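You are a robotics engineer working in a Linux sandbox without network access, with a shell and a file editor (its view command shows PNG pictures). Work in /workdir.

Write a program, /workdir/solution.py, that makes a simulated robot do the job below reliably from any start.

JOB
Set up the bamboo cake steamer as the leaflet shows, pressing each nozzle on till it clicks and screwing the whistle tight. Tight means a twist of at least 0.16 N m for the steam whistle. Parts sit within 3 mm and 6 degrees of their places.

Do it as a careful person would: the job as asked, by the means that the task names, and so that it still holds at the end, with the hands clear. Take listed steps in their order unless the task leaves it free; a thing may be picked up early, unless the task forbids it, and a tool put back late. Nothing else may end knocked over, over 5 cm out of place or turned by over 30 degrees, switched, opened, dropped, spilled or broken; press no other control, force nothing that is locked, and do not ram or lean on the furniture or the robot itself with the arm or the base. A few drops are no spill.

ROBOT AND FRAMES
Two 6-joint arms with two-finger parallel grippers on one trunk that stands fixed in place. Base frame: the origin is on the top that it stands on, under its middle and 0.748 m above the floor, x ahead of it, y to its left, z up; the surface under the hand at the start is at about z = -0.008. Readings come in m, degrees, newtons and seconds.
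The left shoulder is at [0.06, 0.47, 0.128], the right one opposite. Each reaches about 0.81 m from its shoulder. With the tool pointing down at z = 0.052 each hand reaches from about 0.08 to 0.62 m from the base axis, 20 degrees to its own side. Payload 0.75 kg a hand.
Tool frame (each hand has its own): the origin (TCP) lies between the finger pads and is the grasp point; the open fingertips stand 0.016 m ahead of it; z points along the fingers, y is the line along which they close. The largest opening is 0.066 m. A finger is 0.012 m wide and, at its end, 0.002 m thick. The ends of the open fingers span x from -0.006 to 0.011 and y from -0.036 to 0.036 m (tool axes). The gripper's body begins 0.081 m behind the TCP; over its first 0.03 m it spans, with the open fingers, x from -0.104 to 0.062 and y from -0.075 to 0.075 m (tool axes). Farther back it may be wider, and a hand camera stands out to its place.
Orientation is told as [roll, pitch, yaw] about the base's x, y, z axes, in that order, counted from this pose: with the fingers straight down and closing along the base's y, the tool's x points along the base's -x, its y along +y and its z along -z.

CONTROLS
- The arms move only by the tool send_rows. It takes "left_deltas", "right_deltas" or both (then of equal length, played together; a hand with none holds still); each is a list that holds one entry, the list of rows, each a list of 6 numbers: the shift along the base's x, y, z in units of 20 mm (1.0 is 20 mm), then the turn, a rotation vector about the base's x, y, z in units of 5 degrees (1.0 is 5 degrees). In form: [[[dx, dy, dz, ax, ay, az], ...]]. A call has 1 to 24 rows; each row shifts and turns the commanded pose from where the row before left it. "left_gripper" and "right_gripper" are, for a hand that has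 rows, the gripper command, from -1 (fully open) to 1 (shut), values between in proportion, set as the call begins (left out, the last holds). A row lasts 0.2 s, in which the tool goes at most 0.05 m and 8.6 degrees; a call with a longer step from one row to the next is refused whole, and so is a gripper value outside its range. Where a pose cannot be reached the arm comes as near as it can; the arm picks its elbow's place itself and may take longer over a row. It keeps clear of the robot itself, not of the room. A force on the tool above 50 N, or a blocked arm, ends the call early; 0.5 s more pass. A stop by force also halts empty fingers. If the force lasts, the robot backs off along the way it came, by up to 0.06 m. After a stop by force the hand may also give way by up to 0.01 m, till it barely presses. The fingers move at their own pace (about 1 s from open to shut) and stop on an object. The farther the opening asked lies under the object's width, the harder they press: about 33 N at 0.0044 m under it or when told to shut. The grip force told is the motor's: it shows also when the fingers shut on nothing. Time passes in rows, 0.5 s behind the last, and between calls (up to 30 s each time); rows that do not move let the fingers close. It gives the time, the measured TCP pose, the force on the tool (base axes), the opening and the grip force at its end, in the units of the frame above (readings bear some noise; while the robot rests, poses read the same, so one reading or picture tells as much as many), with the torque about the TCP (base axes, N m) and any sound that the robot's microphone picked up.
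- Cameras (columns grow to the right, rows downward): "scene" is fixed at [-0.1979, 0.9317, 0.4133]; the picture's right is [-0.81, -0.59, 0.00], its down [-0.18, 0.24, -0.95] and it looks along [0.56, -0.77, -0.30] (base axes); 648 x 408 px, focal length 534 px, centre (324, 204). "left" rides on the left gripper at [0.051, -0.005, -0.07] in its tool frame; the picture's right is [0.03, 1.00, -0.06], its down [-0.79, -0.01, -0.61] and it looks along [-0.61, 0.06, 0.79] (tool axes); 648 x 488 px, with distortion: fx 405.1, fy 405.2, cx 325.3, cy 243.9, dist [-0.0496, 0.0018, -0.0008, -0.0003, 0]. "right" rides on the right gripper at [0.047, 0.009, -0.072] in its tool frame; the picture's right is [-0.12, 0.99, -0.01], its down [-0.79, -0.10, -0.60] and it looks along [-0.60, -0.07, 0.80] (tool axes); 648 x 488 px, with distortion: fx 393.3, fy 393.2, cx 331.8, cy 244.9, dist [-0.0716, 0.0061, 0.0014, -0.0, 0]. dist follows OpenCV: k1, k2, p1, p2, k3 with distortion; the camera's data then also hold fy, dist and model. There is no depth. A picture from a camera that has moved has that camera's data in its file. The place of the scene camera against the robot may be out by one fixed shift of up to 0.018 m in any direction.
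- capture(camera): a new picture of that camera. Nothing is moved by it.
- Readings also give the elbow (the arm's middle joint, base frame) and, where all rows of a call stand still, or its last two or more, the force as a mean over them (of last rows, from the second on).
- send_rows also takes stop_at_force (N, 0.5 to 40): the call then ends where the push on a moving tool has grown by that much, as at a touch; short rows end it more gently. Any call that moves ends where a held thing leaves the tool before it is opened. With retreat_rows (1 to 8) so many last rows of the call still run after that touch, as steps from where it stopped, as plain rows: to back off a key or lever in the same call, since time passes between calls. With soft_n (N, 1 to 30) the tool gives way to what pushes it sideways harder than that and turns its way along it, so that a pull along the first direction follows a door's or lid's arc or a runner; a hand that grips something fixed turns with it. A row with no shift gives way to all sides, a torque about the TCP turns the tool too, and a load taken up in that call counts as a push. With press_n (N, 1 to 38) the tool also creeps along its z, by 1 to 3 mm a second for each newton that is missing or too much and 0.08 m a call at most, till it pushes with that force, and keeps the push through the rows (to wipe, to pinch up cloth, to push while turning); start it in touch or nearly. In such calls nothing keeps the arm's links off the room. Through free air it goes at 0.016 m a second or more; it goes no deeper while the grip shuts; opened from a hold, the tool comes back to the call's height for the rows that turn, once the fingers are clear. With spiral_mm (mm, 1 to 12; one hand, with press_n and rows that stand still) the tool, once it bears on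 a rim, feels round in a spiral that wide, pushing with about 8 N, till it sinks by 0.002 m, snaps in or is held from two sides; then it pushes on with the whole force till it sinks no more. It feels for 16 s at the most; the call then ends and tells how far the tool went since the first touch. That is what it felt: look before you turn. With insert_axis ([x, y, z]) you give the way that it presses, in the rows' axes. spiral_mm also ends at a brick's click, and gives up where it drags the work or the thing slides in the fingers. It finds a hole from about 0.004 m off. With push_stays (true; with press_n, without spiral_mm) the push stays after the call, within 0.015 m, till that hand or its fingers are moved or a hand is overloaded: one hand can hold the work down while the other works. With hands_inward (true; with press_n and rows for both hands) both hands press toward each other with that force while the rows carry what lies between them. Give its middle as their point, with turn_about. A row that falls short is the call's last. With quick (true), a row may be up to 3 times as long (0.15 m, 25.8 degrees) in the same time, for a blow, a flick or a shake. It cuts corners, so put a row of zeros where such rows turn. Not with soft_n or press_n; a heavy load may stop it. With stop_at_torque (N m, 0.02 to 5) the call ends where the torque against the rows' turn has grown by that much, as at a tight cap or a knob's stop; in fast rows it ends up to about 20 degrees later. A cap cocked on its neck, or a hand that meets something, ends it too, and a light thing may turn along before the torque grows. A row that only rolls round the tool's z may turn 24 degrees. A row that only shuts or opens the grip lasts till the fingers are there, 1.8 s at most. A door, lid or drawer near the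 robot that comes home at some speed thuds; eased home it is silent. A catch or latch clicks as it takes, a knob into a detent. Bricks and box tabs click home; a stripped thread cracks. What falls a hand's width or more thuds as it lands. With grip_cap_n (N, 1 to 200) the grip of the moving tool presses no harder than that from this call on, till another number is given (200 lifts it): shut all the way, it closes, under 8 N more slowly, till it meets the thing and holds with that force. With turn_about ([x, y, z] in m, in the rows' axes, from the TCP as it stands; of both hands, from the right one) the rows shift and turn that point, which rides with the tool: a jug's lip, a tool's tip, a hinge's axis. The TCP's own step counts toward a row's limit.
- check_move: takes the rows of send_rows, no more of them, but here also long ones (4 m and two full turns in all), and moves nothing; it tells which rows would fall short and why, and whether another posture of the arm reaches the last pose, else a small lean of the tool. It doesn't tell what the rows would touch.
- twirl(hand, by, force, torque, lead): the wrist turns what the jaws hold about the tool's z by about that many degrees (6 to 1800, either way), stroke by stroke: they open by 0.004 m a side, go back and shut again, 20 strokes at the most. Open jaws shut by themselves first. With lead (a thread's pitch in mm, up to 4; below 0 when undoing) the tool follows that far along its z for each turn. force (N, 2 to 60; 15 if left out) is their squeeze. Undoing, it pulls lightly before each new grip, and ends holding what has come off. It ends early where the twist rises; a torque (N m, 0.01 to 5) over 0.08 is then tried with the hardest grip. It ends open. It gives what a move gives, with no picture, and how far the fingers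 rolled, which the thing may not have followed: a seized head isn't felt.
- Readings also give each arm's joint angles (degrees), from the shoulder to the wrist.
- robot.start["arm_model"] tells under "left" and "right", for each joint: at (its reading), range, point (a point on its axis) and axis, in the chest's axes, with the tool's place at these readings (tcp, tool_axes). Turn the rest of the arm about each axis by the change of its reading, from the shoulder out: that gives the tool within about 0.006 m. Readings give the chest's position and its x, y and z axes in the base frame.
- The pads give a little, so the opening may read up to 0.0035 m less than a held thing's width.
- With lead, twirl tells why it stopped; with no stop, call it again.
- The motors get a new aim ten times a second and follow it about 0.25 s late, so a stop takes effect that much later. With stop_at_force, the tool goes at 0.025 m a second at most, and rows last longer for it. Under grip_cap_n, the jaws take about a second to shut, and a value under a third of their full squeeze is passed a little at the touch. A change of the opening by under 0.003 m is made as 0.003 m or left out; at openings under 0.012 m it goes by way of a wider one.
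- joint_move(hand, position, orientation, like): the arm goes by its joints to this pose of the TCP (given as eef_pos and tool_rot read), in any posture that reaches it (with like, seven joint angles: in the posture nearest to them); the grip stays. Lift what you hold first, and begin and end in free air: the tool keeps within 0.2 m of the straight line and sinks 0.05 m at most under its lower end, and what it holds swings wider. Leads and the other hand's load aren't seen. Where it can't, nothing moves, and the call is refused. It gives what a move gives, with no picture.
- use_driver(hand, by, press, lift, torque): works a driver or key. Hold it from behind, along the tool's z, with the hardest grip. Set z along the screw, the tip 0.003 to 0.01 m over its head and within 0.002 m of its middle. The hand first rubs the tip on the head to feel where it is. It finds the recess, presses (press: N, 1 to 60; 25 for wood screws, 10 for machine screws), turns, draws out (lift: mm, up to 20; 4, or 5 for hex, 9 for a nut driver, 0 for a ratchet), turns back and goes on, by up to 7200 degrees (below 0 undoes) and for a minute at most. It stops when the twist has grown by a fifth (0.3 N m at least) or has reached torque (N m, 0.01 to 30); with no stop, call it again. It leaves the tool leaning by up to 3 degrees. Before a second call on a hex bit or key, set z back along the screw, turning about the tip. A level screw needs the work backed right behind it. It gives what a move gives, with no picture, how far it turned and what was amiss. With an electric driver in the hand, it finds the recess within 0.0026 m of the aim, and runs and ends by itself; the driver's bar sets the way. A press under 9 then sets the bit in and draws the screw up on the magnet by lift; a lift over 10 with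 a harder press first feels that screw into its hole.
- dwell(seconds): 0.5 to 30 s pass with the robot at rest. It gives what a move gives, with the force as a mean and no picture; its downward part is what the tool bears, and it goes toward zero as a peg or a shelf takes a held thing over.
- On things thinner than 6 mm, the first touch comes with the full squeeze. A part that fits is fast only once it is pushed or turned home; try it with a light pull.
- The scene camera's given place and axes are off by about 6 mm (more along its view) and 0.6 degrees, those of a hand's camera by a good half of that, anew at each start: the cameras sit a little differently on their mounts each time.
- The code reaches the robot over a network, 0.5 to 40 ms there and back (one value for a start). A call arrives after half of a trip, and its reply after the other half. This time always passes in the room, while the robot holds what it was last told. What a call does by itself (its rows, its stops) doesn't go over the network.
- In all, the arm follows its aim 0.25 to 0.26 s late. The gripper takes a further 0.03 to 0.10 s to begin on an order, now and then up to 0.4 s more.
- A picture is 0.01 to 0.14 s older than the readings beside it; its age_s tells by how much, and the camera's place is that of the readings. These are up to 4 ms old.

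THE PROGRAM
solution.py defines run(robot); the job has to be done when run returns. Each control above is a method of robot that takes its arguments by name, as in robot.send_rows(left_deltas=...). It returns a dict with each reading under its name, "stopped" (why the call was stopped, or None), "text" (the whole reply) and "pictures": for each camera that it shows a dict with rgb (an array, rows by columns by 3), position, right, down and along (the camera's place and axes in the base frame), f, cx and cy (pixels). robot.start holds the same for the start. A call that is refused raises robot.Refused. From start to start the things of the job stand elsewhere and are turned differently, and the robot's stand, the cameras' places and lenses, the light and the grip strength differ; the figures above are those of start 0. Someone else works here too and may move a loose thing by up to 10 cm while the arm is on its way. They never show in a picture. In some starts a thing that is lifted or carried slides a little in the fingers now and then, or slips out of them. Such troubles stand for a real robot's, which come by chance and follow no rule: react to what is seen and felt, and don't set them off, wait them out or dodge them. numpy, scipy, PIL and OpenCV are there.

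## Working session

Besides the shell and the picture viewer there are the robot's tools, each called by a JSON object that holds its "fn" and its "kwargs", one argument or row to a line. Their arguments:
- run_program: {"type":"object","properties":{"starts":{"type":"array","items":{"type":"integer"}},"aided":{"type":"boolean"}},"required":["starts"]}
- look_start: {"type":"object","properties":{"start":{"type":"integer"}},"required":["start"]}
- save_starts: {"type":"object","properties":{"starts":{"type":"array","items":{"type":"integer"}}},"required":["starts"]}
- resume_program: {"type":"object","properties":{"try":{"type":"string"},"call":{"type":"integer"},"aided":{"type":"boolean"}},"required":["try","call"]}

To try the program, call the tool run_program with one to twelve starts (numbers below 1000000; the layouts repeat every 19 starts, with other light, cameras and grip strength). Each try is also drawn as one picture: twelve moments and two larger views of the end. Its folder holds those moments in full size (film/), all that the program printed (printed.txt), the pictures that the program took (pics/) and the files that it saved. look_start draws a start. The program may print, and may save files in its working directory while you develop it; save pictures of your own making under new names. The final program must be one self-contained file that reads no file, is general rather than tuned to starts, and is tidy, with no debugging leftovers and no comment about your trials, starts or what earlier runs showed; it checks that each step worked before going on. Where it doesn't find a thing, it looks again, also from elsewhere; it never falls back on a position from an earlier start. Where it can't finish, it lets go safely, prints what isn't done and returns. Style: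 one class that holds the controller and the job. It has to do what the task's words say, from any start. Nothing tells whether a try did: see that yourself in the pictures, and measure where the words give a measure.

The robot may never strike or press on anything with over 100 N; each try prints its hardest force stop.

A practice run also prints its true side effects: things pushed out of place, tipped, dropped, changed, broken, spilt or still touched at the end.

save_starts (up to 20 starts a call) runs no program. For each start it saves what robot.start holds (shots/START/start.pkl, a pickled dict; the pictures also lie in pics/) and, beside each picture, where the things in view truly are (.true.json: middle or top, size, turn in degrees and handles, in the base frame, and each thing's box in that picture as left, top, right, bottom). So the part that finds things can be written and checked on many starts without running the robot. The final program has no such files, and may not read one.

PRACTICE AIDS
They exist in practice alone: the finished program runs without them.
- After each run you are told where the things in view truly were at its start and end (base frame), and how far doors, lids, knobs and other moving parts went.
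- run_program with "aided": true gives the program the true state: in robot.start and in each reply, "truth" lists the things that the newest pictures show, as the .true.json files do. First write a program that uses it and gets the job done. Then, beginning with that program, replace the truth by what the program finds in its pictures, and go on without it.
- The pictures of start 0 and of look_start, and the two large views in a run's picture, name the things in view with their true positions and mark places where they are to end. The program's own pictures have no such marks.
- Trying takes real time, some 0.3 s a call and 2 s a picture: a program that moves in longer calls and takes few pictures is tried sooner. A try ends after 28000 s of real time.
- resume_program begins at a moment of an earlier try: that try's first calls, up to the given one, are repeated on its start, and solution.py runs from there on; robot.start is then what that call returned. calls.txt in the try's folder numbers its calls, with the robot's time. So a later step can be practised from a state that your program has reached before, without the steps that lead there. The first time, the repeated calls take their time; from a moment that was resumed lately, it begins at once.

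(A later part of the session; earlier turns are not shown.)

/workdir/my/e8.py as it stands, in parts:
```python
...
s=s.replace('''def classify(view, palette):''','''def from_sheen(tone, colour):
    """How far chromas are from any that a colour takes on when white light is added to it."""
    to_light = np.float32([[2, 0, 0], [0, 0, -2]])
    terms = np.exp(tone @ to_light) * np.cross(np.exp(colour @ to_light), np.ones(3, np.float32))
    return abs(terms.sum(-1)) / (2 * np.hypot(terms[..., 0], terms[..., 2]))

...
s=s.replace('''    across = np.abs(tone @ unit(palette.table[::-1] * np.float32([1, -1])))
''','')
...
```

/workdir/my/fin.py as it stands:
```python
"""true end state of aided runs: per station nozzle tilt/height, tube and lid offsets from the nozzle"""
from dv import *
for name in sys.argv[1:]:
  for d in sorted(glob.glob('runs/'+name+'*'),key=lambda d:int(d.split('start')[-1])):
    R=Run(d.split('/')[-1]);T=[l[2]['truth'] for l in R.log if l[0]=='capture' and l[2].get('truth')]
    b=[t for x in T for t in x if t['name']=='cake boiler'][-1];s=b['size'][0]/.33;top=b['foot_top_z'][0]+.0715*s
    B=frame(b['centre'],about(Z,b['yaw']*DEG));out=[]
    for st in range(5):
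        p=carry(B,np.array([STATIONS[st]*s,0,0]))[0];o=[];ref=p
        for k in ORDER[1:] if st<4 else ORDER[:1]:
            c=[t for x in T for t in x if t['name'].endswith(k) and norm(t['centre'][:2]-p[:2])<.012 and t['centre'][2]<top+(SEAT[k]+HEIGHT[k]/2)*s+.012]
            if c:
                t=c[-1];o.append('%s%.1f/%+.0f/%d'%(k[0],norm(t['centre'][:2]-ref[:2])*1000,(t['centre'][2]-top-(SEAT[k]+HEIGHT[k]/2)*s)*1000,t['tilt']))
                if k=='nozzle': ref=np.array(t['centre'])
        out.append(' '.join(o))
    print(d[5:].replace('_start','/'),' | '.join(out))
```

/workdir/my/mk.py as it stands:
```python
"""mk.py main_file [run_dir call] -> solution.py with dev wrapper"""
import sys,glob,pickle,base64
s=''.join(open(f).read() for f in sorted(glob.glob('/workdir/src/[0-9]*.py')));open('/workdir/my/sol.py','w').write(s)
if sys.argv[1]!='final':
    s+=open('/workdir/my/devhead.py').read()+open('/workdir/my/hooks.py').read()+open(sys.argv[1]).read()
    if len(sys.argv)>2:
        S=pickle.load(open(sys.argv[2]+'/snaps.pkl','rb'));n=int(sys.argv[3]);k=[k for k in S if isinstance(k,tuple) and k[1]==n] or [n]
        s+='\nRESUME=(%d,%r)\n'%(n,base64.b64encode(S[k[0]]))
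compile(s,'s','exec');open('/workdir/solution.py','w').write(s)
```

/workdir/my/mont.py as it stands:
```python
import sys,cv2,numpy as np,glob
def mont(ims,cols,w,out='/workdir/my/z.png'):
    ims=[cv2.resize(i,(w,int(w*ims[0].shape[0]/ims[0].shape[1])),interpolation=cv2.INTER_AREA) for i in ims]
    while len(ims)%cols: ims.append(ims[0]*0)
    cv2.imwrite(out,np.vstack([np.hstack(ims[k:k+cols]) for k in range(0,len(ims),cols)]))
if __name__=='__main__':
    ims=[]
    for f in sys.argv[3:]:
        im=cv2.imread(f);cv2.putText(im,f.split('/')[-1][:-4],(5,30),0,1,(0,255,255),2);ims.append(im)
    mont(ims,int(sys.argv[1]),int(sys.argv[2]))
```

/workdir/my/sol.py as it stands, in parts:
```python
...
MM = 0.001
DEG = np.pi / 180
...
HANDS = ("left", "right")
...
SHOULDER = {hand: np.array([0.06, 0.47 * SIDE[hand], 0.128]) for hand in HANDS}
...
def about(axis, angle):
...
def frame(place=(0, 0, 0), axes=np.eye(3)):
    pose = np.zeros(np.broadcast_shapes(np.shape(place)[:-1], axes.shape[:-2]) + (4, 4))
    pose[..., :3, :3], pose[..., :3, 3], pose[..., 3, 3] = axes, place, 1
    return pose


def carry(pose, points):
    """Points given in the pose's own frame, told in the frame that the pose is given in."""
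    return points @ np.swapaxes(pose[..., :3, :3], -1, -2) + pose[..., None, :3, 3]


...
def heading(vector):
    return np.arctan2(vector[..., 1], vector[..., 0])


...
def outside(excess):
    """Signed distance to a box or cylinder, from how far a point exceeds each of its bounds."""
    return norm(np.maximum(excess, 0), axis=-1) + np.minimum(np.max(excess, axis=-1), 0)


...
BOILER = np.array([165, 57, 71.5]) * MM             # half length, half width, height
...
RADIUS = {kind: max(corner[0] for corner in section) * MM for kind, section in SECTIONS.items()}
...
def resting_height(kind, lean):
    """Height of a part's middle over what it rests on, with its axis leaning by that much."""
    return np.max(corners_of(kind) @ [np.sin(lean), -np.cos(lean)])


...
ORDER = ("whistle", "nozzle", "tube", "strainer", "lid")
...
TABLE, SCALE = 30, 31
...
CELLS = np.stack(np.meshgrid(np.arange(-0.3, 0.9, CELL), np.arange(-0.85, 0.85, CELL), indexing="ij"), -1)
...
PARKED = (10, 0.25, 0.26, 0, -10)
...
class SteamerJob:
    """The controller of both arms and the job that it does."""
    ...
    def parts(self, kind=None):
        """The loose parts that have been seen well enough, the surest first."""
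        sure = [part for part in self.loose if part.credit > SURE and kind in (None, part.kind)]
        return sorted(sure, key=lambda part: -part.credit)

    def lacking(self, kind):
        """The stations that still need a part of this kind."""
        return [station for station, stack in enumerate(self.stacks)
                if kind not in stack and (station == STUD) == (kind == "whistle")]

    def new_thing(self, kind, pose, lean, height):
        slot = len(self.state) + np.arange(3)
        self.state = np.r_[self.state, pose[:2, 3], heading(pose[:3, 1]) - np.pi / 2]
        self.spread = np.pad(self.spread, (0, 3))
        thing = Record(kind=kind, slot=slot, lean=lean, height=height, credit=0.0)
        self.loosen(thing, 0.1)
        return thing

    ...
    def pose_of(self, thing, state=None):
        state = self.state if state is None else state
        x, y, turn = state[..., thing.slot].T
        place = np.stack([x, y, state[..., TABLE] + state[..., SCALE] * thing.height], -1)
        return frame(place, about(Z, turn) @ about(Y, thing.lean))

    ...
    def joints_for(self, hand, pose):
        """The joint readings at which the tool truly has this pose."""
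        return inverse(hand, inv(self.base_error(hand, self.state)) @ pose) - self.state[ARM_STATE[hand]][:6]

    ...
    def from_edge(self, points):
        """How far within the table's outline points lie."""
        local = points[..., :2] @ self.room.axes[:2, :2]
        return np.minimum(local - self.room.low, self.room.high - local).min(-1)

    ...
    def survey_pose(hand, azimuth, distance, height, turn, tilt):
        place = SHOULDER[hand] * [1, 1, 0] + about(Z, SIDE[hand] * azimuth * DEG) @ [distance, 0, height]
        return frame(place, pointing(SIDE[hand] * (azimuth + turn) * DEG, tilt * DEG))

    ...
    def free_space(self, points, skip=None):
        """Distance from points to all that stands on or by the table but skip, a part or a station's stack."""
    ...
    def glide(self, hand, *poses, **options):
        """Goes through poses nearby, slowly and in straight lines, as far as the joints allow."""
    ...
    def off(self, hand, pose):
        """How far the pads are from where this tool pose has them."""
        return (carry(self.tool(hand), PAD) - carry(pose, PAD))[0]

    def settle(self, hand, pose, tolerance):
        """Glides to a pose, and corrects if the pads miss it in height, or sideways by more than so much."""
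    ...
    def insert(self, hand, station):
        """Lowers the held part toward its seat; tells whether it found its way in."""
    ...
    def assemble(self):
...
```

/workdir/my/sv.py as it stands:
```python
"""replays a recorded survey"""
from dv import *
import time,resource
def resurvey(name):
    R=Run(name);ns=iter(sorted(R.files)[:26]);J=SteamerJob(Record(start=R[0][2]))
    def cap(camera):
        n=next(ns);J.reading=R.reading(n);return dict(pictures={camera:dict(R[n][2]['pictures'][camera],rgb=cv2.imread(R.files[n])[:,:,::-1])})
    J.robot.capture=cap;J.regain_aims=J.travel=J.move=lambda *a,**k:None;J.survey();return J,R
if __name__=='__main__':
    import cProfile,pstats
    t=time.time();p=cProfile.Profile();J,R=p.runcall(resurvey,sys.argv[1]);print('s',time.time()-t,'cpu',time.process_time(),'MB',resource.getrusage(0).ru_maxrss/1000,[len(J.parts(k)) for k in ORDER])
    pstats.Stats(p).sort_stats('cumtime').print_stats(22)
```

```bash
cd /workdir; python my/fin.py 042; grep -il crack runs/0[34]*/*.txt | head; cat my/t17.py; python my/t17.py 2>&1 | tail -40
```

```text
042/331 n1.3/+1/0 t1.0/+1/0 s1.4/+1/0 l0.0/+1/0 | n1.1/+1/0 t1.0/+1/0 s1.0/+1/0 l1.0/+1/0 | n0.9/+1/0 t1.0/+1/0 s1.0/+1/0 l2.0/+1/0 | n0.7/+1/0 t1.0/+1/0 s1.4/+1/0 l1.0/+1/0 | 
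042/334 n1.0/+1/0 t1.4/+0/0 s2.2/+1/0 l2.2/-0/0 | n0.6/+1/0 t1.0/+0/0 s1.4/+1/0 l1.0/-0/0 | n0.3/+1/0 t1.0/+0/0 s1.0/+1/0 l1.4/-0/0 | n0.6/+1/0 t0.0/+0/0 s1.0/+1/0 l0.0/-0/0 | 
042/343 n0.4/+1/0 t1.0/+0/0 s1.4/+1/0 l0.0/+0/0 | n0.2/+1/0 t1.0/+0/0 s1.4/+1/0 l2.2/+0/0 | n0.7/+1/0 t1.0/+0/0 s1.0/+1/0 l1.4/+0/0 | n0.8/+1/0 t1.0/+0/0 s1.4/+1/0 l0.0/+0/0 | w1.1/-0/0
042/367 n1.2/+1/0 t1.0/+1/0 s0.0/+1/0 l1.4/+0/0 | n0.1/+1/0 t1.0/+1/0 s0.0/+1/0 l1.4/+0/0 | n0.7/+1/0 t1.0/+1/0 s2.2/+1/0 l1.0/+0/0 | t1.1/+1/0 s0.6/+1/0 l1.1/+0/0 | 
042/375 n0.9/+1/0 t1.0/+0/0 s1.4/+0/0 l1.0/+0/0 | n1.0/+1/0 t0.0/+0/0 s1.0/+0/0 l1.0/+0/0 | n0.7/+1/0 t1.0/+0/0 s1.0/+0/0 l1.0/+0/0 | n0.4/+1/0 t1.0/+0/0 s1.0/+0/0 l1.0/+0/0 | w0.3/-0/0
042/376 n0.2/+1/0 t1.0/+1/0 s1.0/+0/0 l1.4/+0/0 | n0.8/+1/0 t0.0/+1/0 s1.0/+0/0 l1.4/+0/0 | n0.4/+1/0 t1.0/+1/0 s1.0/+0/0 l1.0/+0/0 | n0.1/+1/0 t0.0/+1/0 s1.0/+0/0 l0.0/+0/0 | w0.6/-0/0
from dv import *
for d in sorted(glob.glob('/workdir/runs/03*'))+sorted(glob.glob('/workdir/runs/02[45]*')):
    if not os.path.exists(d+'/log.pkl'): continue
    R=Run(d.split('/')[-1]);J=SteamerJob(Record(start=None));out=[];last=None
    for n,k,r,dd in R.log[1:]:
        if n=='send_rows' and 'turn_whistle' in dd['stack']:
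            h='left' if 'left_deltas' in k else 'right';J.reading=r;T=J.read_pose(h);y=heading(T[:3,1])/DEG
            if r[h+'_finger_force']>10 and 'set_grip' not in dd['stack']: out.append('%d:%.2f'%((last-y+180)%360-180,-T[:3,2]@r[h+'_torque']))
            elif r[h+'_finger_force']>10: out.append('|')
            last=y
    print(d[-9:],' '.join(out[-14:]))
_start112 29:-0.01 29:0.04 30:0.02 29:0.00 29:0.04 30:0.03 | 29:0.02 29:-0.01 29:0.05 29:0.28 5:0.23 4:0.30 4:0.41
_start114 
_start115 29:0.06 | 29:-0.01 29:0.01 29:0.04 30:0.03 30:0.02 29:0.01 29:-0.00 29:0.08 | 29:0.03 29:0.23 4:0.43
_start118 14:0.04 | 29:0.02 30:0.04 30:-0.00 29:0.07 15:0.09 | 28:0.33 5:0.27 5:0.21 5:0.16 4:0.27 4:0.41
_start109 30:0.01 30:-0.03 29:0.04 30:0.05 29:0.08 30:0.02 29:0.02 | 29:0.04 29:0.04 30:-0.00 30:0.05 29:0.02 26:1.00
_start110 29:-0.01 | 29:0.01 30:0.03 29:0.04 30:0.03 30:0.01 29:0.01 29:0.03 30:0.02 | 29:0.04 30:0.04 28:0.54
_start111 29:0.05 30:0.04 29:0.04 29:0.03 29:0.01 30:0.02 | 29:0.02 30:-0.02 29:0.02 29:0.07 30:0.06 29:0.13 3:0.44
_start114 | 29:0.01 29:0.04 30:0.02 30:0.03 25:0.03 | 30:-0.02 30:0.04 29:-0.04 29:0.00 24:0.13 | 27:0.70
_start115 29:0.02 30:-0.02 | 29:0.03 29:0.07 30:0.05 30:0.03 30:0.06 29:-0.02 30:0.07 30:0.00 | 29:0.06 28:0.42
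_start113 9:0.09 10:0.06 10:0.04 9:0.06 10:0.04 9:0.05 10:0.04 | 9:0.04 9:0.09 9:0.21 4:0.18 5:0.17 3:0.54
_start116 10:0.03 9:0.11 5:0.05 4:0.07 10:0.04 10:0.03 10:0.03 9:0.10 4:0.17 4:0.18 4:0.28 4:0.33 | 6:0.81
_start117 10:0.11 4:0.13 5:0.08 5:0.06 9:0.08 10:0.03 9:0.03 10:0.07 10:0.08 9:0.09 9:0.14 5:0.19 4:0.25 4:0.38
_start119 10:0.05 10:0.02 9:0.05 10:0.07 10:0.05 9:0.03 9:0.06 10:0.03 | 9:0.07 9:0.14 4:0.18 4:0.17 3:0.53
_start120 10:0.03 10:0.06 9:0.04 10:0.02 10:0.01 9:0.02 10:0.02 10:0.05 9:0.07 9:0.18 4:0.19 5:0.24 4:0.26 3:0.62
_start121 10:0.04 9:0.02 9:0.01 10:0.09 10:0.04 10:0.03 10:0.05 9:0.05 9:0.12 5:0.18 4:0.24 4:0.24 4:0.33 4:0.36
_start119 
_start119 9:0.02 10:0.07 10:-0.01 9:0.02 9:0.06 10:0.05 9:0.03 10:-0.03 10:0.03 9:0.11 | 9:0.10 9:0.16 3:0.52
_start122 10:0.06 9:0.05 10:0.06 10:0.03 9:0.01 9:0.05 10:0.05 10:0.14 4:0.16 4:0.17 4:0.22 5:0.21 | 7:0.62
_start123 10:0.02 10:0.05 9:0.04 10:0.01 9:0.06 | 9:0.03 10:0.00 10:-0.03 9:0.11 4:0.15 5:0.14 4:0.17 3:0.53
_start124 9:0.03 10:0.02 9:0.03 9:0.02 9:-0.01 9:0.03 9:-0.01 10:0.01 | 9:0.01 10:-0.02 9:0.09 9:0.13 3:0.46
_start125 9:0.05 10:0.03 9:0.03 10:0.01 9:0.02 9:0.02 9:0.03 9:0.04 9:0.04 10:0.06 9:0.12 4:0.16 4:0.14 3:0.46
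_start126 10:0.03 9:0.06 10:0.03 9:0.01 9:0.03 10:0.02 9:0.03 10:0.03 9:0.07 9:0.05 9:0.14 5:0.17 4:0.19 4:0.41
_start127 10:0.05 9:0.05 10:0.05 9:0.04 10:0.04 | 10:0.05 9:0.07 10:0.12 4:0.15 4:0.21 4:0.19 4:0.31 3:0.53
_start128 9:0.01 10:0.02 10:0.02 9:0.03 9:-0.01 10:0.03 9:0.05 9:0.10 4:0.15 4:0.16 4:0.31 4:0.27 5:0.16 4:0.42
_start129 9:-0.00 9:0.03 10:0.04 | 10:-0.01 10:0.00 9:0.07 10:0.05 9:0.03 9:0.05 10:0.07 9:0.20 4:0.22 3:0.66
_start130 10:-0.01 10:-0.00 9:0.05 9:0.03 10:0.06 9:0.01 9:0.01 9:0.02 10:0.05 9:0.14 4:0.16 4:0.21 4:0.18 3:0.43
_start131 9:-0.01 10:0.03 9:0.07 9:0.03 10:0.04 9:0.02 10:0.02 9:0.06 10:0.06 9:0.15 4:0.15 4:0.22 5:0.21 3:0.56
_start132 9:-0.01 9:0.02 9:0.03 10:-0.01 | 9:0.06 9:0.07 10:0.12 4:0.11 4:0.13 5:0.16 4:0.20 4:0.28 4:0.54
4_start15 30:0.01 | 29:0.00 29:0.06 29:0.02 29:0.01 30:0.03 30:0.05 29:0.16 5:0.08 4:0.15 4:0.19 4:0.25 3:0.40
4_start16 30:0.03 30:0.01 29:0.03 30:0.02 30:-0.01 | 29:0.08 30:0.05 30:-0.02 29:0.03 30:0.02 29:0.16 4:0.33 3:0.58
4_start17 30:0.03 | 29:0.05 29:0.03 30:0.05 29:0.01 30:0.01 29:0.05 30:0.06 29:0.03 | 29:0.03 29:0.03 28:0.40
4_start18 30:0.02 | 29:0.08 29:0.02 30:0.01 30:0.01 30:0.03 29:0.02 30:0.05 29:0.08 | 29:0.11 4:0.30 4:0.36
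24_start5 30:0.04 29:0.06 30:-0.01 29:0.07 30:0.08 29:0.10 | 27:0.32 5:0.27 5:0.28 5:0.16 5:0.07 4:0.23 4:0.36
24_start7 30:0.00 30:-0.00 29:0.03 30:0.08 30:0.06 | 29:0.03 29:0.01 30:0.00 29:0.02 30:0.04 29:0.06 29:0.14 3:0.41
_start101 | 29:0.09 30:0.03 29:0.01 29:0.03 30:0.00 29:0.03 29:0.03 30:0.04 | 29:0.03 30:0.04 29:0.18 3:0.61
_start102 29:0.08 29:0.03 30:0.03 | 29:0.03 29:-0.00 30:0.05 30:0.01 29:0.04 30:0.09 29:0.17 4:0.21 4:0.19 3:0.54
_start103 30:0.03 29:0.09 29:0.05 | 30:0.03 29:0.01 29:0.03 30:0.06 30:0.08 29:0.08 29:0.05 29:0.24 | 27:0.60
_start104 | 29:0.02 29:0.06 29:0.04 30:0.06 30:0.02 30:0.01 29:0.01 30:0.01 | 29:0.02 29:0.01 29:0.08 28:0.42
```

```bash
cd /workdir; ls my/cache; cat my/w1.py; cat my/sv2.py; nproc; free -g | head -2
```

```text
021_start0.pkl
021_start3.pkl
021_start8.pkl
022_start1.pkl
022_start2.pkl
022_start4.pkl
022_start6.pkl
023_start10.pkl
023_start11.pkl
023_start12.pkl
023_start13.pkl
023_start14.pkl
023_start9.pkl
024_start15.pkl
024_start16.pkl
024_start17.pkl
024_start18.pkl
024_start5.pkl
024_start7.pkl
025_start101.pkl
025_start102.pkl
025_start103.pkl
025_start104.pkl
030_start112.pkl
030_start118.pkl
031_start109.pkl
031_start110.pkl
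031_start111.pkl
031_start114.pkl
031_start115.pkl
"""caches the replayed surveys"""
import os;os.environ['OPENBLAS_NUM_THREADS']='1'
from sv import *
from multiprocessing import Pool
def one(name):
    cv2.setNumThreads(1);f='/workdir/my/cache/%s.pkl'%name
    if os.path.exists(f): return
    J,R=resurvey(name);d=dict(J.__dict__);d.pop('robot');[d.pop(k) for k in('regain_aims','travel','move')];pickle.dump(d,open(f,'wb'));print(name,[len(J.parts(k)) for k in ORDER],flush=True)
os.makedirs('/workdir/my/cache',exist_ok=True)
names=[d.split('/')[-1] for d in sorted(glob.glob('/workdir/runs/0[23]*')) if os.path.exists(d+'/log.pkl')]
names=list({n[4:]:n for n in names if n[:3] not in('020','026','027','028','029')}.values())
Pool(2).map(one,names,1)
import os;os.environ['OPENBLAS_NUM_THREADS']='1'
from sv import *
from multiprocessing import Pool
def one(name):
    cv2.setNumThreads(1);t=time.process_time()
    try: J,R=resurvey(name)
    except Setback as e: return name+str(e)
    O=snap(R,'end');T=[t for l in R.log for t in l[2].get('truth',[]) if t['name']=='leaflet'];s=''
    if T:
        t_=T[0];c=carry(inv(J.room.leaflet),np.array([t_['centre']]))[0];w=max(t_['size'][:2]);d=min(t_['size'][:2])
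        s='true w %.0f; margins l %.0f r %.0f front %.0f yaw %.0f'%(w*1000,(J.room.leaflet_width/2-c[1]-w/2)*1000,(J.room.leaflet_width/2+c[1]-w/2)*1000,(c[0]-d/2)*1000,t_['yaw']+90-heading(J.room.axes[:,0])/DEG)
    return '%s %s w %.0f (old %.0f) dfront %.0f dwall %.0f %s %.0fs %dMB'%(name[9:],''.join(str(len(J.parts(k))) for k in ORDER),J.room.leaflet_width*1000,O.room.leaflet_width*1000,(inv(O.room.leaflet)@J.room.leaflet)[0,3]*1000,(J.room.high-O.room.high)[0]*1000,s,time.process_time()-t,resource.getrusage(0).ru_maxrss/1000)
names=sys.argv[1:] or [d.split('/')[-1] for d in sorted(glob.glob('/workdir/runs/0[23]*')) if os.path.exists(d+'/log.pkl')]
names=[n for n in names if n[:3] not in('020','027','028','029') and n not in('021_start1','021_start2','021_start4','022_start5','022_start7')]
for r in Pool(2).imap(one,names): print(r,flush=True)
2
               total        used        free      shared  buff/cache   available
Mem:               3           0           3           0           0           3
```

View /workdir/my/lay.png

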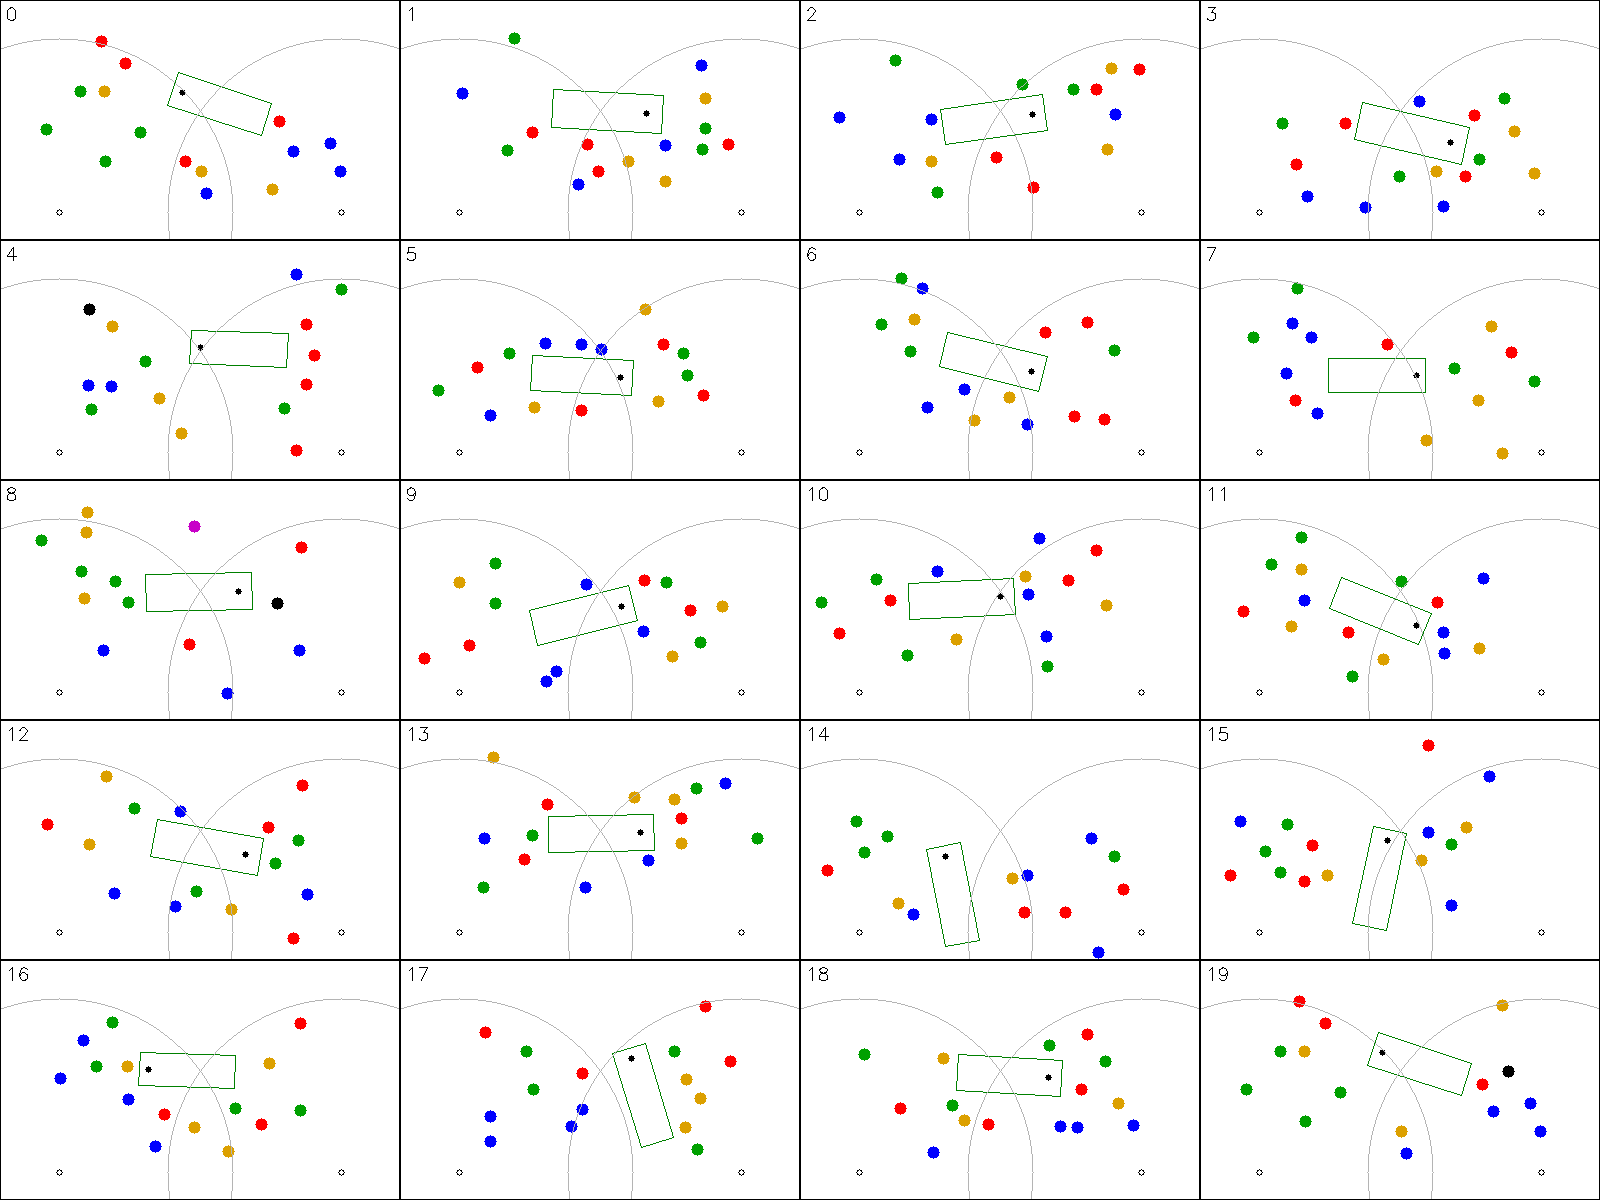

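```bash
cd /workdir; cat my/sv.py; sed -n 1,40p my/dv.py; cat > my/rooms.py <<'E'
from dv import *
seen={}
for f in sorted(glob.glob('/workdir/my/cache/*.pkl')):
    n=int(f.split('start')[1][:-4])
    if n%19 in seen: continue
    J=SteamerJob(Record(start=None));J.__dict__.update(pickle.load(open(f,'rb')));seen[n%19]=J
for n in sorted(seen):
    J=seen[n];B=J.pose_of(J.boiler);r=J.room
    P=np.array([J.pose_of(p)[:3,3] for p in J.parts()])
    D=norm(P[:,None,:2]-P[:,:2],axis=-1)+np.eye(len(P))
    db=outside((abs(carry(inv(B),P))-BOILER*J.scale)[:,:2])
    print(n,'s%.2f'%J.scale,'boiler',B[:2,3].round(2),round(heading(B[:3,0])/DEG),'table',round(heading(r.axes[:,0])/DEG),r.low.round(2),r.high.round(2),'leaf',r.leaflet[:2,3].round(2),round(r.leaflet_width,2),'mind %.3f'%D.min(),'toboiler %.3f'%db.min(),'edge %.3f'%J.from_edge(P).min(),'far %.2f near %.2f'%(np.min([norm(P[:,:2]-SHOULDER[h][:2],axis=1) for h in HANDS],0).max(),np.min([norm(P[:,:2]-SHOULDER[h][:2],axis=1) for h in HANDS])),'mast %.2f'%norm(P[:,:2],axis=1).min(),len(P))
E
cd my; python rooms.py
```

```text
"""replays a recorded survey"""
from dv import *
import time,resource
def resurvey(name):
    R=Run(name);ns=iter(sorted(R.files)[:26]);J=SteamerJob(Record(start=R[0][2]))
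    def cap(camera):
        n=next(ns);J.reading=R.reading(n);return dict(pictures={camera:dict(R[n][2]['pictures'][camera],rgb=cv2.imread(R.files[n])[:,:,::-1])})
    J.robot.capture=cap;J.regain_aims=J.travel=J.move=lambda *a,**k:None;J.survey();return J,R
if __name__=='__main__':
    import cProfile,pstats
    t=time.time();p=cProfile.Profile();J,R=p.runcall(resurvey,sys.argv[1]);print('s',time.time()-t,'cpu',time.process_time(),'MB',resource.getrusage(0).ru_maxrss/1000,[len(J.parts(k)) for k in ORDER])
    pstats.Stats(p).sort_stats('cumtime').print_stats(22)
import sys,pickle,glob,zlib,os;sys.path.insert(0,'/workdir/my')
from sol import *
from mont import mont
np.set_printoptions(suppress=True,linewidth=220,precision=1)
class Run:
    def __init__(s,name):
        s.d=sorted(glob.glob('/workdir/runs/'+name+('' if 'start' in name else '*')))[0];s.log=pickle.load(open(s.d+'/log.pkl','rb'))
        s.n0=len(open(s.d+'/calls.txt').readlines())-len(s.log)+1
        fs=sorted(glob.glob(s.d+'/pics/*.png'),key=lambda f:int(f.split('/')[-1].split('_')[0]));cs=[i+s.n0 for i,l in enumerate(s.log) if l[0]=='capture']
        s.files=dict(zip(cs[::-1],fs[::-1]));s.snaps=None
    def __getitem__(s,n): return s.log[n-s.n0]
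    def reading(s,n):
        while 'left_eef_pos' not in s[n][2]: n-=1
        return s[n][2]
    def job(s,n):
        """the job as it stood just before capture n; its robot gives that picture"""
        s.snaps=s.snaps or pickle.load(open(s.d+'/snaps.pkl','rb'));h=s[n][1]['camera']
        J=SteamerJob(Record(start=s.reading(n),capture=lambda camera:dict(pictures={h:dict(s[n][2]['pictures'][h],rgb=cv2.imread(s.files[n])[:,:,::-1])})))
        d=pickle.loads(zlib.decompress(s.snaps[n-1]));J.__dict__.update(d);J.unseen=J.unseen.astype(float);return J,h
def label(im,t): im=im.copy();cv2.putText(im,str(t),(5,30),0,1,(0,255,255),2);return im
def dots(im,v,P,col=(255,255,0),r=1):
    for u in project(v,P):
        if abs(u).max()<2000: cv2.circle(im,tuple(np.round(u).astype(int)),r,col,-1)
if __name__=='__main__':
    R=Run(sys.argv[2])
    if sys.argv[1]=='p': mont([label(cv2.imread(R.files[int(n)]),n) for n in sys.argv[5:]],int(sys.argv[3]),int(sys.argv[4]))
    if sys.argv[1]=='o':
        ims=[]
        for n in map(int,sys.argv[5:]):
            J,h=R.job(n);v=J.look(h);im=label(cv2.imread(R.files[n]),n);P=J.to_view(v,J.pose_of(J.boiler));dots(im,v,carry(P,boiler_edges(J.stacks,inv(P)[:3,3])[0]),(255,0,255))
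            for k,P in [(p.kind,J.pose_of(p)) for p in J.parts()]+([(J.held[h].kind,J.tool(h)@J.held[h].grasp)] if J.held[h] else []):
                P=J.to_view(v,P);dots(im,v,carry(P,round_edges(k,inv(P)[:3,3])[0]))
            ims.append(im)
        mont(ims,int(sys.argv[3]),int(sys.argv[4]))
    if sys.argv[1]=='t':
        J=SteamerJob(Record(start=None))
        for i in range(max(int(sys.argv[3]),R.n0+1),min(int(sys.argv[4])+1,R.n0+len(R.log))):
            n,k,r,d=R[i]
            if n=='capture': print(i,'capture');continue
            h=k.get('hand') or ('left' if 'left_deltas' in k else 'right');J.reading=r;J.state=d['state'];T=J.tool(h)
0 s0.99 boiler [ 0.4 -0.1] 71 table -8 [-0.1 -0.6] [0.7 0.7] leaf [ 0.5 -0.1] 0.42 mind 0.061 toboiler 0.043 edge 0.088 far 0.59 near 0.13 mast 0.13 17
1 s1.11 boiler [ 0.4 -0. ] -93 table -2 [-0.1 -0.6] [0.7 0.6] leaf [ 0.5 -0. ] 0.46 mind 0.071 toboiler 0.043 edge 0.067 far 0.61 near 0.23 mast 0.17 17
2 s1.04 boiler [0.4 0. ] -81 table 8 [-0.1 -0.7] [0.7 0.6] leaf [0.5 0.1] 0.44 mind 0.076 toboiler 0.037 edge 0.116 far 0.58 near 0.23 mast 0.19 17
3 s1.10 boiler [ 0.3 -0. ] -103 table -9 [-0.1 -0.6] [0.7 0.6] leaf [ 0.5 -0.1] 0.44 mind 0.073 toboiler 0.041 edge 0.162 far 0.55 near 0.13 mast 0.13 17
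4 s0.98 boiler [ 0.4 -0.1] 88 table 1 [-0.1 -0.7] [0.7 0.6] leaf [ 0.5 -0. ] 0.4 mind 0.080 toboiler 0.069 edge 0.101 far 0.61 near 0.15 mast 0.14 17
5 s1.02 boiler [0.3 0.1] -94 table 3 [-0.1 -0.6] [0.7 0.7] leaf [0.5 0.1] 0.42 mind 0.071 toboiler 0.031 edge 0.138 far 0.57 near 0.17 mast 0.19 17
6 s1.03 boiler [0.4 0. ] -106 table -8 [-0.1 -0.6] [0.7 0.7] leaf [ 0.5 -0. ] 0.41 mind 0.068 toboiler 0.041 edge 0.134 far 0.60 near 0.13 mast 0.17 17
7 s0.97 boiler [0.3 0.1] -90 table -12 [-0.1 -0.5] [0.7 0.8] leaf [0.5 0. ] 0.44 mind 0.076 toboiler 0.047 edge 0.134 far 0.56 near 0.13 mast 0.13 17
8 s1.07 boiler [0.4 0. ] -89 table -9 [-0.1 -0.5] [0.7 0.8] leaf [0.5 0. ] 0.42 mind 0.065 toboiler 0.059 edge 0.120 far 0.61 near 0.20 mast 0.11 17
9 s1.04 boiler [0.3 0.1] -76 table 4 [-0.1 -0.6] [0.7 0.7] leaf [0.5 0.1] 0.44 mind 0.051 toboiler 0.040 edge 0.079 far 0.56 near 0.16 mast 0.14 17
10 s1.06 boiler [0.4 0.1] -88 table 6 [-0.1 -0.6] [0.7 0.7] leaf [0.5 0.1] 0.45 mind 0.060 toboiler 0.034 edge 0.154 far 0.61 near 0.21 mast 0.22 17
11 s0.97 boiler [0.3 0.1] -112 table -13 [-0.1 -0.5] [0.7 0.8] leaf [0.5 0. ] 0.42 mind 0.070 toboiler 0.041 edge 0.114 far 0.59 near 0.12 mast 0.16 17
12 s1.09 boiler [ 0.3 -0. ] -100 table -8 [-0.1 -0.6] [0.7 0.7] leaf [ 0.5 -0. ] 0.4 mind 0.069 toboiler 0.040 edge 0.103 far 0.57 near 0.16 mast 0.16 17
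13 s1.06 boiler [ 0.4 -0. ] -89 table 2 [-0.1 -0.7] [0.8 0.6] leaf [ 0.5 -0. ] 0.4 mind 0.069 toboiler 0.032 edge 0.090 far 0.59 near 0.17 mast 0.21 17
14 s1.00 boiler [0.2 0.1] 10 table -6 [-0.2 -0.5] [0.6 0.7] leaf [0.4 0.1] 0.42 mind 0.052 toboiler 0.058 edge 0.131 far 0.46 near 0.14 mast 0.10 17
15 s1.00 boiler [0.2 0.1] -12 table 11 [-0.1 -0.6] [0.7 0.7] leaf [0.5 0.1] 0.41 mind 0.077 toboiler 0.066 edge 0.060 far 0.72 near 0.21 mast 0.22 17
16 s0.96 boiler [0.4 0. ] 88 table 0 [-0.1 -0.6] [0.7 0.7] leaf [ 0.5 -0. ] 0.42 mind 0.099 toboiler 0.042 edge 0.120 far 0.52 near 0.24 mast 0.16 17
17 s0.98 boiler [ 0.3 -0.1] 18 table -1 [-0.1 -0.7] [0.7 0.6] leaf [ 0.5 -0. ] 0.43 mind 0.067 toboiler 0.048 edge 0.123 far 0.57 near 0.15 mast 0.24 17
18 s1.05 boiler [ 0.4 -0. ] -93 table -3 [-0.1 -0.7] [0.7 0.6] leaf [0.5 0. ] 0.42 mind 0.057 toboiler 0.048 edge 0.124 far 0.52 near 0.15 mast 0.22 17
```

```bash
cd /workdir/my; cat sol.py | head; cat > syn.py <<'E'
"""kinematic-only runs of the planner on made-up layouts"""
import os;os.environ['OPENBLAS_NUM_THREADS']='1'
from dv import *
import time,io,contextlib
from multiprocessing import Pool
np.set_printoptions(precision=3)
FILES=sorted(glob.glob('/workdir/my/cache/*.pkl'))
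class Sim(SteamerJob):
    def joints(s,h): return s.q[h]
    def opening(s,h): return s.o[h]
    def push(s,h): return 0
    def move(s,h,goals,opening=None,rest=0):
        if opening is not None: s.o[h]=opening
        if len(goals): s.q[h]=np.array(goals[-1])
    def set_grip(s,h,o): s.o[h]=o or s.want-MM
    def pick(s,part,leg):
        s.want=leg.hold.width;s.picks+=1;s.cur=(part.kind,s.pose_of(part)[:2,3]);return super().pick(part,leg)
    def plan(s,part,st):
        s.cur=(part.kind,s.pose_of(part)[:2,3],st)
        try: return super().plan(part,st)
        finally: part.credit=2
    def find_room(s): pass
    def look_for(s,h,p): p.credit=2;return p
    def look(s,h,**k): return Record(load_seen=True,boiler_seen=True)
    def search(s,k): pass
    def press(s,h): return True
    def inspect(s,*a): return 0
    def survey(s): pass
    def turn_whistle(s,h,arc,hold): s.arc=len(arc);s.settle(h,arc[-1],MM);return .3
    def lower(s,h,pose,beyond=0): s.glide(h,pose);return s.off(h,pose)[2]
    def recover(s): s.errs.append(getattr(s,'cur',None));super().recover()
def make(seed):
    rnd=np.random.default_rng(seed)
    J=Sim(Record(start=None));J.__dict__.update(pickle.load(open(rnd.choice(FILES),'rb')));J.picks=0;J.errs=[];J.arc=0
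    J.q={h:J.joints_for(h,J.survey_pose(h,*PARKED)) for h in HANDS};J.o=dict.fromkeys(HANDS,.066)
    J.loose=[];J.boiler=None;J.state[SCALE]=rnd.uniform(.95,1.12)
    box=np.array(list(product(np.linspace(-1,1,12),np.linspace(-1,1,4),(0,))))*BOILER*J.scale
    def leaf(P):
        L=carry(inv(J.room.leaflet),P);return np.maximum(-L[...,0],abs(L[...,1])-J.room.leaflet_width/2)
    while 1:
        if rnd.random()<.75: xy=[rnd.uniform(.29,.44),rnd.uniform(-.15,.15)];a=90+rnd.uniform(-25,25)+180*rnd.integers(2)
        else: xy=[rnd.uniform(.17,.33),rnd.uniform(-.17,.17)];a=rnd.uniform(-25,25)+180*rnd.integers(2)
        B=frame([*xy,J.table+.01],about(Z,a*DEG));P=carry(B,box)
        if J.free_space(P).min()>.025 and leaf(P).min()>.02: break
    J.boiler=J.new_thing('boiler',B,0.,BOILER[2])
    for k in ORDER:
        for _ in J.lacking(k):
            while 1:
                p=np.array([[rnd.uniform(-.1,.72),rnd.uniform(-.62,.62),J.table+.01]]);d=min(norm(p[0,:2]-SHOULDER[h][:2]) for h in HANDS)
                if J.from_edge(p)[0]>.06 and d<(.62 if rnd.random()<.9 else .72) and J.free_space(p)[0]>(.045 if k=='whistle' else RADIUS[k]+.017) and leaf(p)[0]>.035: break
            lean=96*DEG if k=='whistle' else 0.
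            t=J.new_thing(k,frame(p[0],about(Z,rnd.uniform(0,6.3))),lean,resting_height(k,lean));t.credit=2;J.loose.append(t)
    P=np.insert(CELLS,2,J.table+.01,-1);J.bare=(J.from_edge(P)>0)&(J.free_space(P)>.015)&(leaf(P)>0)
    return J
def one(seed):
    J=make(seed);t=time.process_time();out=io.StringIO()
    with contextlib.redirect_stdout(out): J.assemble()
    L=[l for l in out.getvalue().splitlines() if 'tightened' not in l and 'is set up' not in l];B=J.pose_of(J.boiler)
    return '%d picks %d arc %d %.0fs'%(seed,J.picks,J.arc,time.process_time()-t)+(' boiler %s %d %s x%d %s'%(B[:2,3],heading(B[:3,0])/DEG,sorted(set(L)),len(L),J.errs[:1]) if L else '')
if __name__=='__main__':
    seeds=range(int(sys.argv[1]),int(sys.argv[2])) if len(sys.argv)==3 else list(map(int,sys.argv[1].split(',')))
    for r in Pool(2).imap(one,seeds): print(r,flush=True)
E
timeout 560 python syn.py 0 30
```

```text
"""Sets up the bamboo cake steamer with two arms and their hand cameras.

The parts are found by fitting their outlines in the hand cameras' pictures. A Kalman filter keeps
their places together with the errors of the arms' readings. Each part is then fetched (stood up or
passed to the other arm on the way, if need be), fitted and checked, in the leaflet's order.
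Lengths are in metres and angles in radians, unless said otherwise; poses are 4 x 4 matrices.
"""
from contextlib import suppress
from functools import lru_cache, partial
from itertools import combinations, permutations, product
0 picks 26 arc 49 97s
1 picks 20 arc 49 56s
2 picks 19 arc 49 53s
3 picks 18 arc 49 41s
4 picks 19 arc 49 46s
5 picks 19 arc 49 46s
6 picks 23 arc 49 83s
7 picks 21 arc 49 53s
8 picks 19 arc 49 49s
9 picks 19 arc 49 51s
10 picks 24 arc 49 84s
11 picks 20 arc 49 56s
12 picks 19 arc 49 52s
13 picks 26 arc 49 93s
14 picks 19 arc 49 47s
15 picks 18 arc 49 37s
16 picks 19 arc 49 47s
17 picks 20 arc 49 49s
```

```bash
cd /workdir/my; python syn.py 18 140 > syn.txt 2>&1; grep boiler syn.txt; wc -l syn.txt
```

```text
Still running in the background as job /tmp/bash_jobs.1000/d7187f62b14e (pid 14472).
```

```bash
cd /workdir/my; sleep 560; grep boiler syn.txt; wc -l syn.txt
```

```text
64 syn.txt
```

```bash
cd /workdir/my; sleep 570; grep boiler syn.txt; wc -l syn.txt
```

```text
85 syn.txt
```

```bash
cd /workdir/my; grep boiler syn.txt; wc -l syn.txt; tail -3 syn.txt
```

```text
100 syn.txt
115 picks 19 arc 49 50s
116 picks 21 arc 49 62s
117 picks 18 arc 49 40s
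```

```bash
cd /workdir/my; ps aux | grep syn.py | head; sleep 400; grep boiler syn.txt; wc -l syn.txt; free -m
```

```text
agent    15237  0.0  0.0   4320  2676 ?        S    10:24   0:00 grep syn.py
100 syn.txt
               total        used        free      shared  buff/cache   available
Mem:            3984         469        3544          13         188        3514
Swap:              0           0           0
```

```bash
cd /workdir/my; kill -INT 14475 14476; sleep 3; tail -60 syn.txt; kill -- -$(cat /tmp/bash_jobs.1000/d7187f62b14e/pid)
```

```text
    result = (True, func(*args, **kwds))
                    ~~~~^^^^^^^^^^^^^^^
  File "/workdir/my/syn.py", line 57, in one
    with contextlib.redirect_stdout(out): J.assemble()
                                          ~~~~~~~~~~^^
  File "/workdir/my/sol.py", line 1833, in assemble
    if not any(self.persist(self.advance) for _ in range(30)):
           ~~~^^^^^^^^^^^^^^^^^^^^^^^^^^^^^^^^^^^^^^^^^^^^^^^
  File "/workdir/my/sol.py", line 1833, in <genexpr>
    if not any(self.persist(self.advance) for _ in range(30)):
               ~~~~~~~~~~~~^^^^^^^^^^^^^^
  File "/workdir/my/sol.py", line 1824, in persist
    return step(*arguments)
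  File "/workdir/my/sol.py", line 1796, in advance
    return self.supply(kind)
           ~~~~~~~~~~~^^^^^^
  File "/workdir/my/sol.py", line 1783, in supply
    leg = self.plan(part, station)
  File "/workdir/my/syn.py", line 20, in plan
    try: return super().plan(part,st)
                ~~~~~~~~~~~~^^^^^^^^^
  File "/workdir/my/sol.py", line 1379, in plan
    stops += [stop(place, lean) for place, lean in places]
              ~~~~^^^^^^^^^^^^^
  File "/workdir/my/sol.py", line 1364, in stop
    costs, tools = zip(*[self.reach(hand, place, grasps, **how) for hand in HANDS])
                         ~~~~~~~~~~^^^^^^^^^^^^^^^^^^^^^^^^^^^^
  File "/workdir/my/sol.py", line 1340, in reach
    cost += 3 * abs(poses[:, 2, 1]) + 8 * ramp(gap, 5 * MM, 0)
                                          ~~~~^^^^^^^^^^^^^^^^
  File "/workdir/my/sol.py", line 420, in ramp
    def ramp(values, zero, one):
    
KeyboardInterrupt
Traceback (most recent call last):
  File "/workdir/my/syn.py", line 56, in one
    J=make(seed);t=time.process_time();out=io.StringIO()
  File "/workdir/my/syn.py", line 44, in make
    if J.free_space(P).min()>.025 and leaf(P).min()>.02: break
       ~~~~~~~~~~~~^^^
  File "/workdir/my/sol.py", line 1084, in free_space
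    gaps = [from_rod(points, a, b) - radius for a, b, radius in zip(MAST, MAST[1:], (0.04, 0.03, 0.03))]
            ~~~~~~~~^^^^^^^^^^^^^^
  File "/workdir/my/sol.py", line 121, in from_rod
    share = np.clip((points - start) @ (end - start) / np.sum((end - start) ** 2), 0, 1)
                                                       ~~~~~~^^^^^^^^^^^^^^^^^^^^
KeyboardInterrupt
```

```bash
cd /workdir/my; cat > t30.py <<'E'
from syn import *
print(np.random.default_rng(118).choice(FILES))
for f in FILES:
    J=SteamerJob(Record(start=None));J.__dict__.update(pickle.load(open(f,'rb')));r=J.room;n=int(f.split('start')[1][:-4])
    print(f[18:],n%19,round(heading(r.axes[:,0])/DEG),r.low.round(2),r.high.round(2),r.leaflet[:3,3].round(3),round(r.leaflet_width,2),'table %.4f'%J.table)
E
python t30.py
```

```text
/workdir/my/cache/023_start14.pkl
021_start0.pkl 0 -8 [-0.05 -0.59] [0.74 0.66] [ 0.541 -0.047 -0.007] 0.42 table -0.0080
021_start3.pkl 3 -9 [-0.13 -0.62] [0.67 0.64] [ 0.456 -0.065 -0.005] 0.44 table -0.0050
021_start8.pkl 8 -9 [-0.09 -0.51] [0.71 0.75] [ 0.522  0.037 -0.011] 0.42 table -0.0109
022_start1.pkl 1 -2 [-0.07 -0.64] [0.73 0.62] [ 0.52  -0.027 -0.005] 0.46 table -0.0051
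022_start2.pkl 2 8 [-0.07 -0.66] [0.73 0.6 ] [ 0.53   0.057 -0.005] 0.44 table -0.0049
022_start4.pkl 4 1 [-0.06 -0.72] [0.74 0.55] [ 0.522 -0.001 -0.007] 0.4 table -0.0070
022_start6.pkl 6 -8 [-0.07 -0.57] [0.73 0.69] [ 0.527 -0.007 -0.01 ] 0.41 table -0.0097
023_start10.pkl 10 6 [-0.06 -0.56] [0.73 0.7 ] [ 0.503  0.144 -0.   ] 0.45 table -0.0003
023_start11.pkl 11 -13 [-0.13 -0.51] [0.67 0.75] [ 0.472  0.008 -0.01 ] 0.42 table -0.0095
023_start12.pkl 12 -8 [-0.1 -0.6] [0.7  0.67] [ 0.492 -0.017 -0.008] 0.4 table -0.0072
023_start13.pkl 13 2 [-0.06 -0.66] [0.75 0.61] [ 0.54  -0.018 -0.003] 0.4 table -0.0028
023_start14.pkl 14 -6 [-0.22 -0.54] [0.57 0.73] [ 0.37   0.058 -0.01 ] 0.42 table -0.0093
023_start9.pkl 9 4 [-0.12 -0.61] [0.68 0.65] [ 0.469  0.056 -0.008] 0.44 table -0.0088
024_start15.pkl 15 11 [-0.09 -0.61] [0.71 0.65] [ 0.451  0.133 -0.004] 0.41 table -0.0040
024_start16.pkl 16 0 [-0.09 -0.59] [0.71 0.67] [ 0.494 -0.006 -0.003] 0.42 table -0.0024
024_start17.pkl 17 -1 [-0.05 -0.66] [0.74 0.6 ] [ 0.539 -0.038 -0.004] 0.43 table -0.0033
024_start18.pkl 18 -3 [-0.07 -0.67] [0.73 0.59] [ 0.529  0.008 -0.006] 0.42 table -0.0063
024_start5.pkl 5 3 [-0.11 -0.6 ] [0.69 0.66] [0.475 0.151 0.001] 0.42 table 0.0007
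024_start7.pkl 7 -12 [-0.13 -0.51] [0.67 0.75] [ 0.467  0.017 -0.006] 0.44 table -0.0072
025_start101.pkl 6 -7 [-0.07 -0.57] [0.73 0.7 ] [ 0.529 -0.008 -0.012] 0.41 table -0.0118
025_start102.pkl 7 -13 [-0.13 -0.51] [0.67 0.75] [ 0.469  0.015 -0.01 ] 0.44 table -0.0103
025_start103.pkl 8 -9 [-0.09 -0.52] [0.71 0.75] [ 0.523  0.037 -0.011] 0.42 table -0.0104
025_start104.pkl 9 4 [-0.12 -0.61] [0.68 0.65] [ 0.469  0.053 -0.01 ] 0.44 table -0.0101
030_start112.pkl 17 -1 [-0.05 -0.66] [0.74 0.6 ] [ 0.539 -0.038 -0.004] 0.43 table -0.0036
030_start118.pkl 4 2 [-0.06 -0.72] [0.74 0.54] [ 0.523 -0.003 -0.005] 0.4 table -0.0053
031_start109.pkl 14 -6 [-0.22 -0.54] [0.57 0.72] [ 0.37   0.058 -0.01 ] 0.42 table -0.0093
031_start110.pkl 15 11 [-0.09 -0.61] [0.71 0.65] [ 0.449  0.133 -0.003] 0.41 table -0.0025
031_start111.pkl 16 -1 [-0.09 -0.59] [0.71 0.67] [ 0.494 -0.006 -0.004] 0.42 table -0.0036
031_start114.pkl 0 -8 [-0.06 -0.6 ] [0.74 0.66] [ 0.54  -0.046 -0.008] 0.42 table -0.0079
031_start115.pkl 1 -2 [-0.07 -0.64] [0.73 0.62] [ 0.519 -0.027 -0.006] 0.46 table -0.0057
```

```bash
cd /workdir; pgrep -fa syn.py; python my/mk.py final; cp solution.py my/final_a.py; cat src/*.py | diff - solution.py && echo same; tail -5 solution.py; python -c "import ast;ast.parse(open('solution.py').read())"
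```

```text
same
            self.park(hand)


def run(robot):
    SteamerJob(robot).assemble()
```

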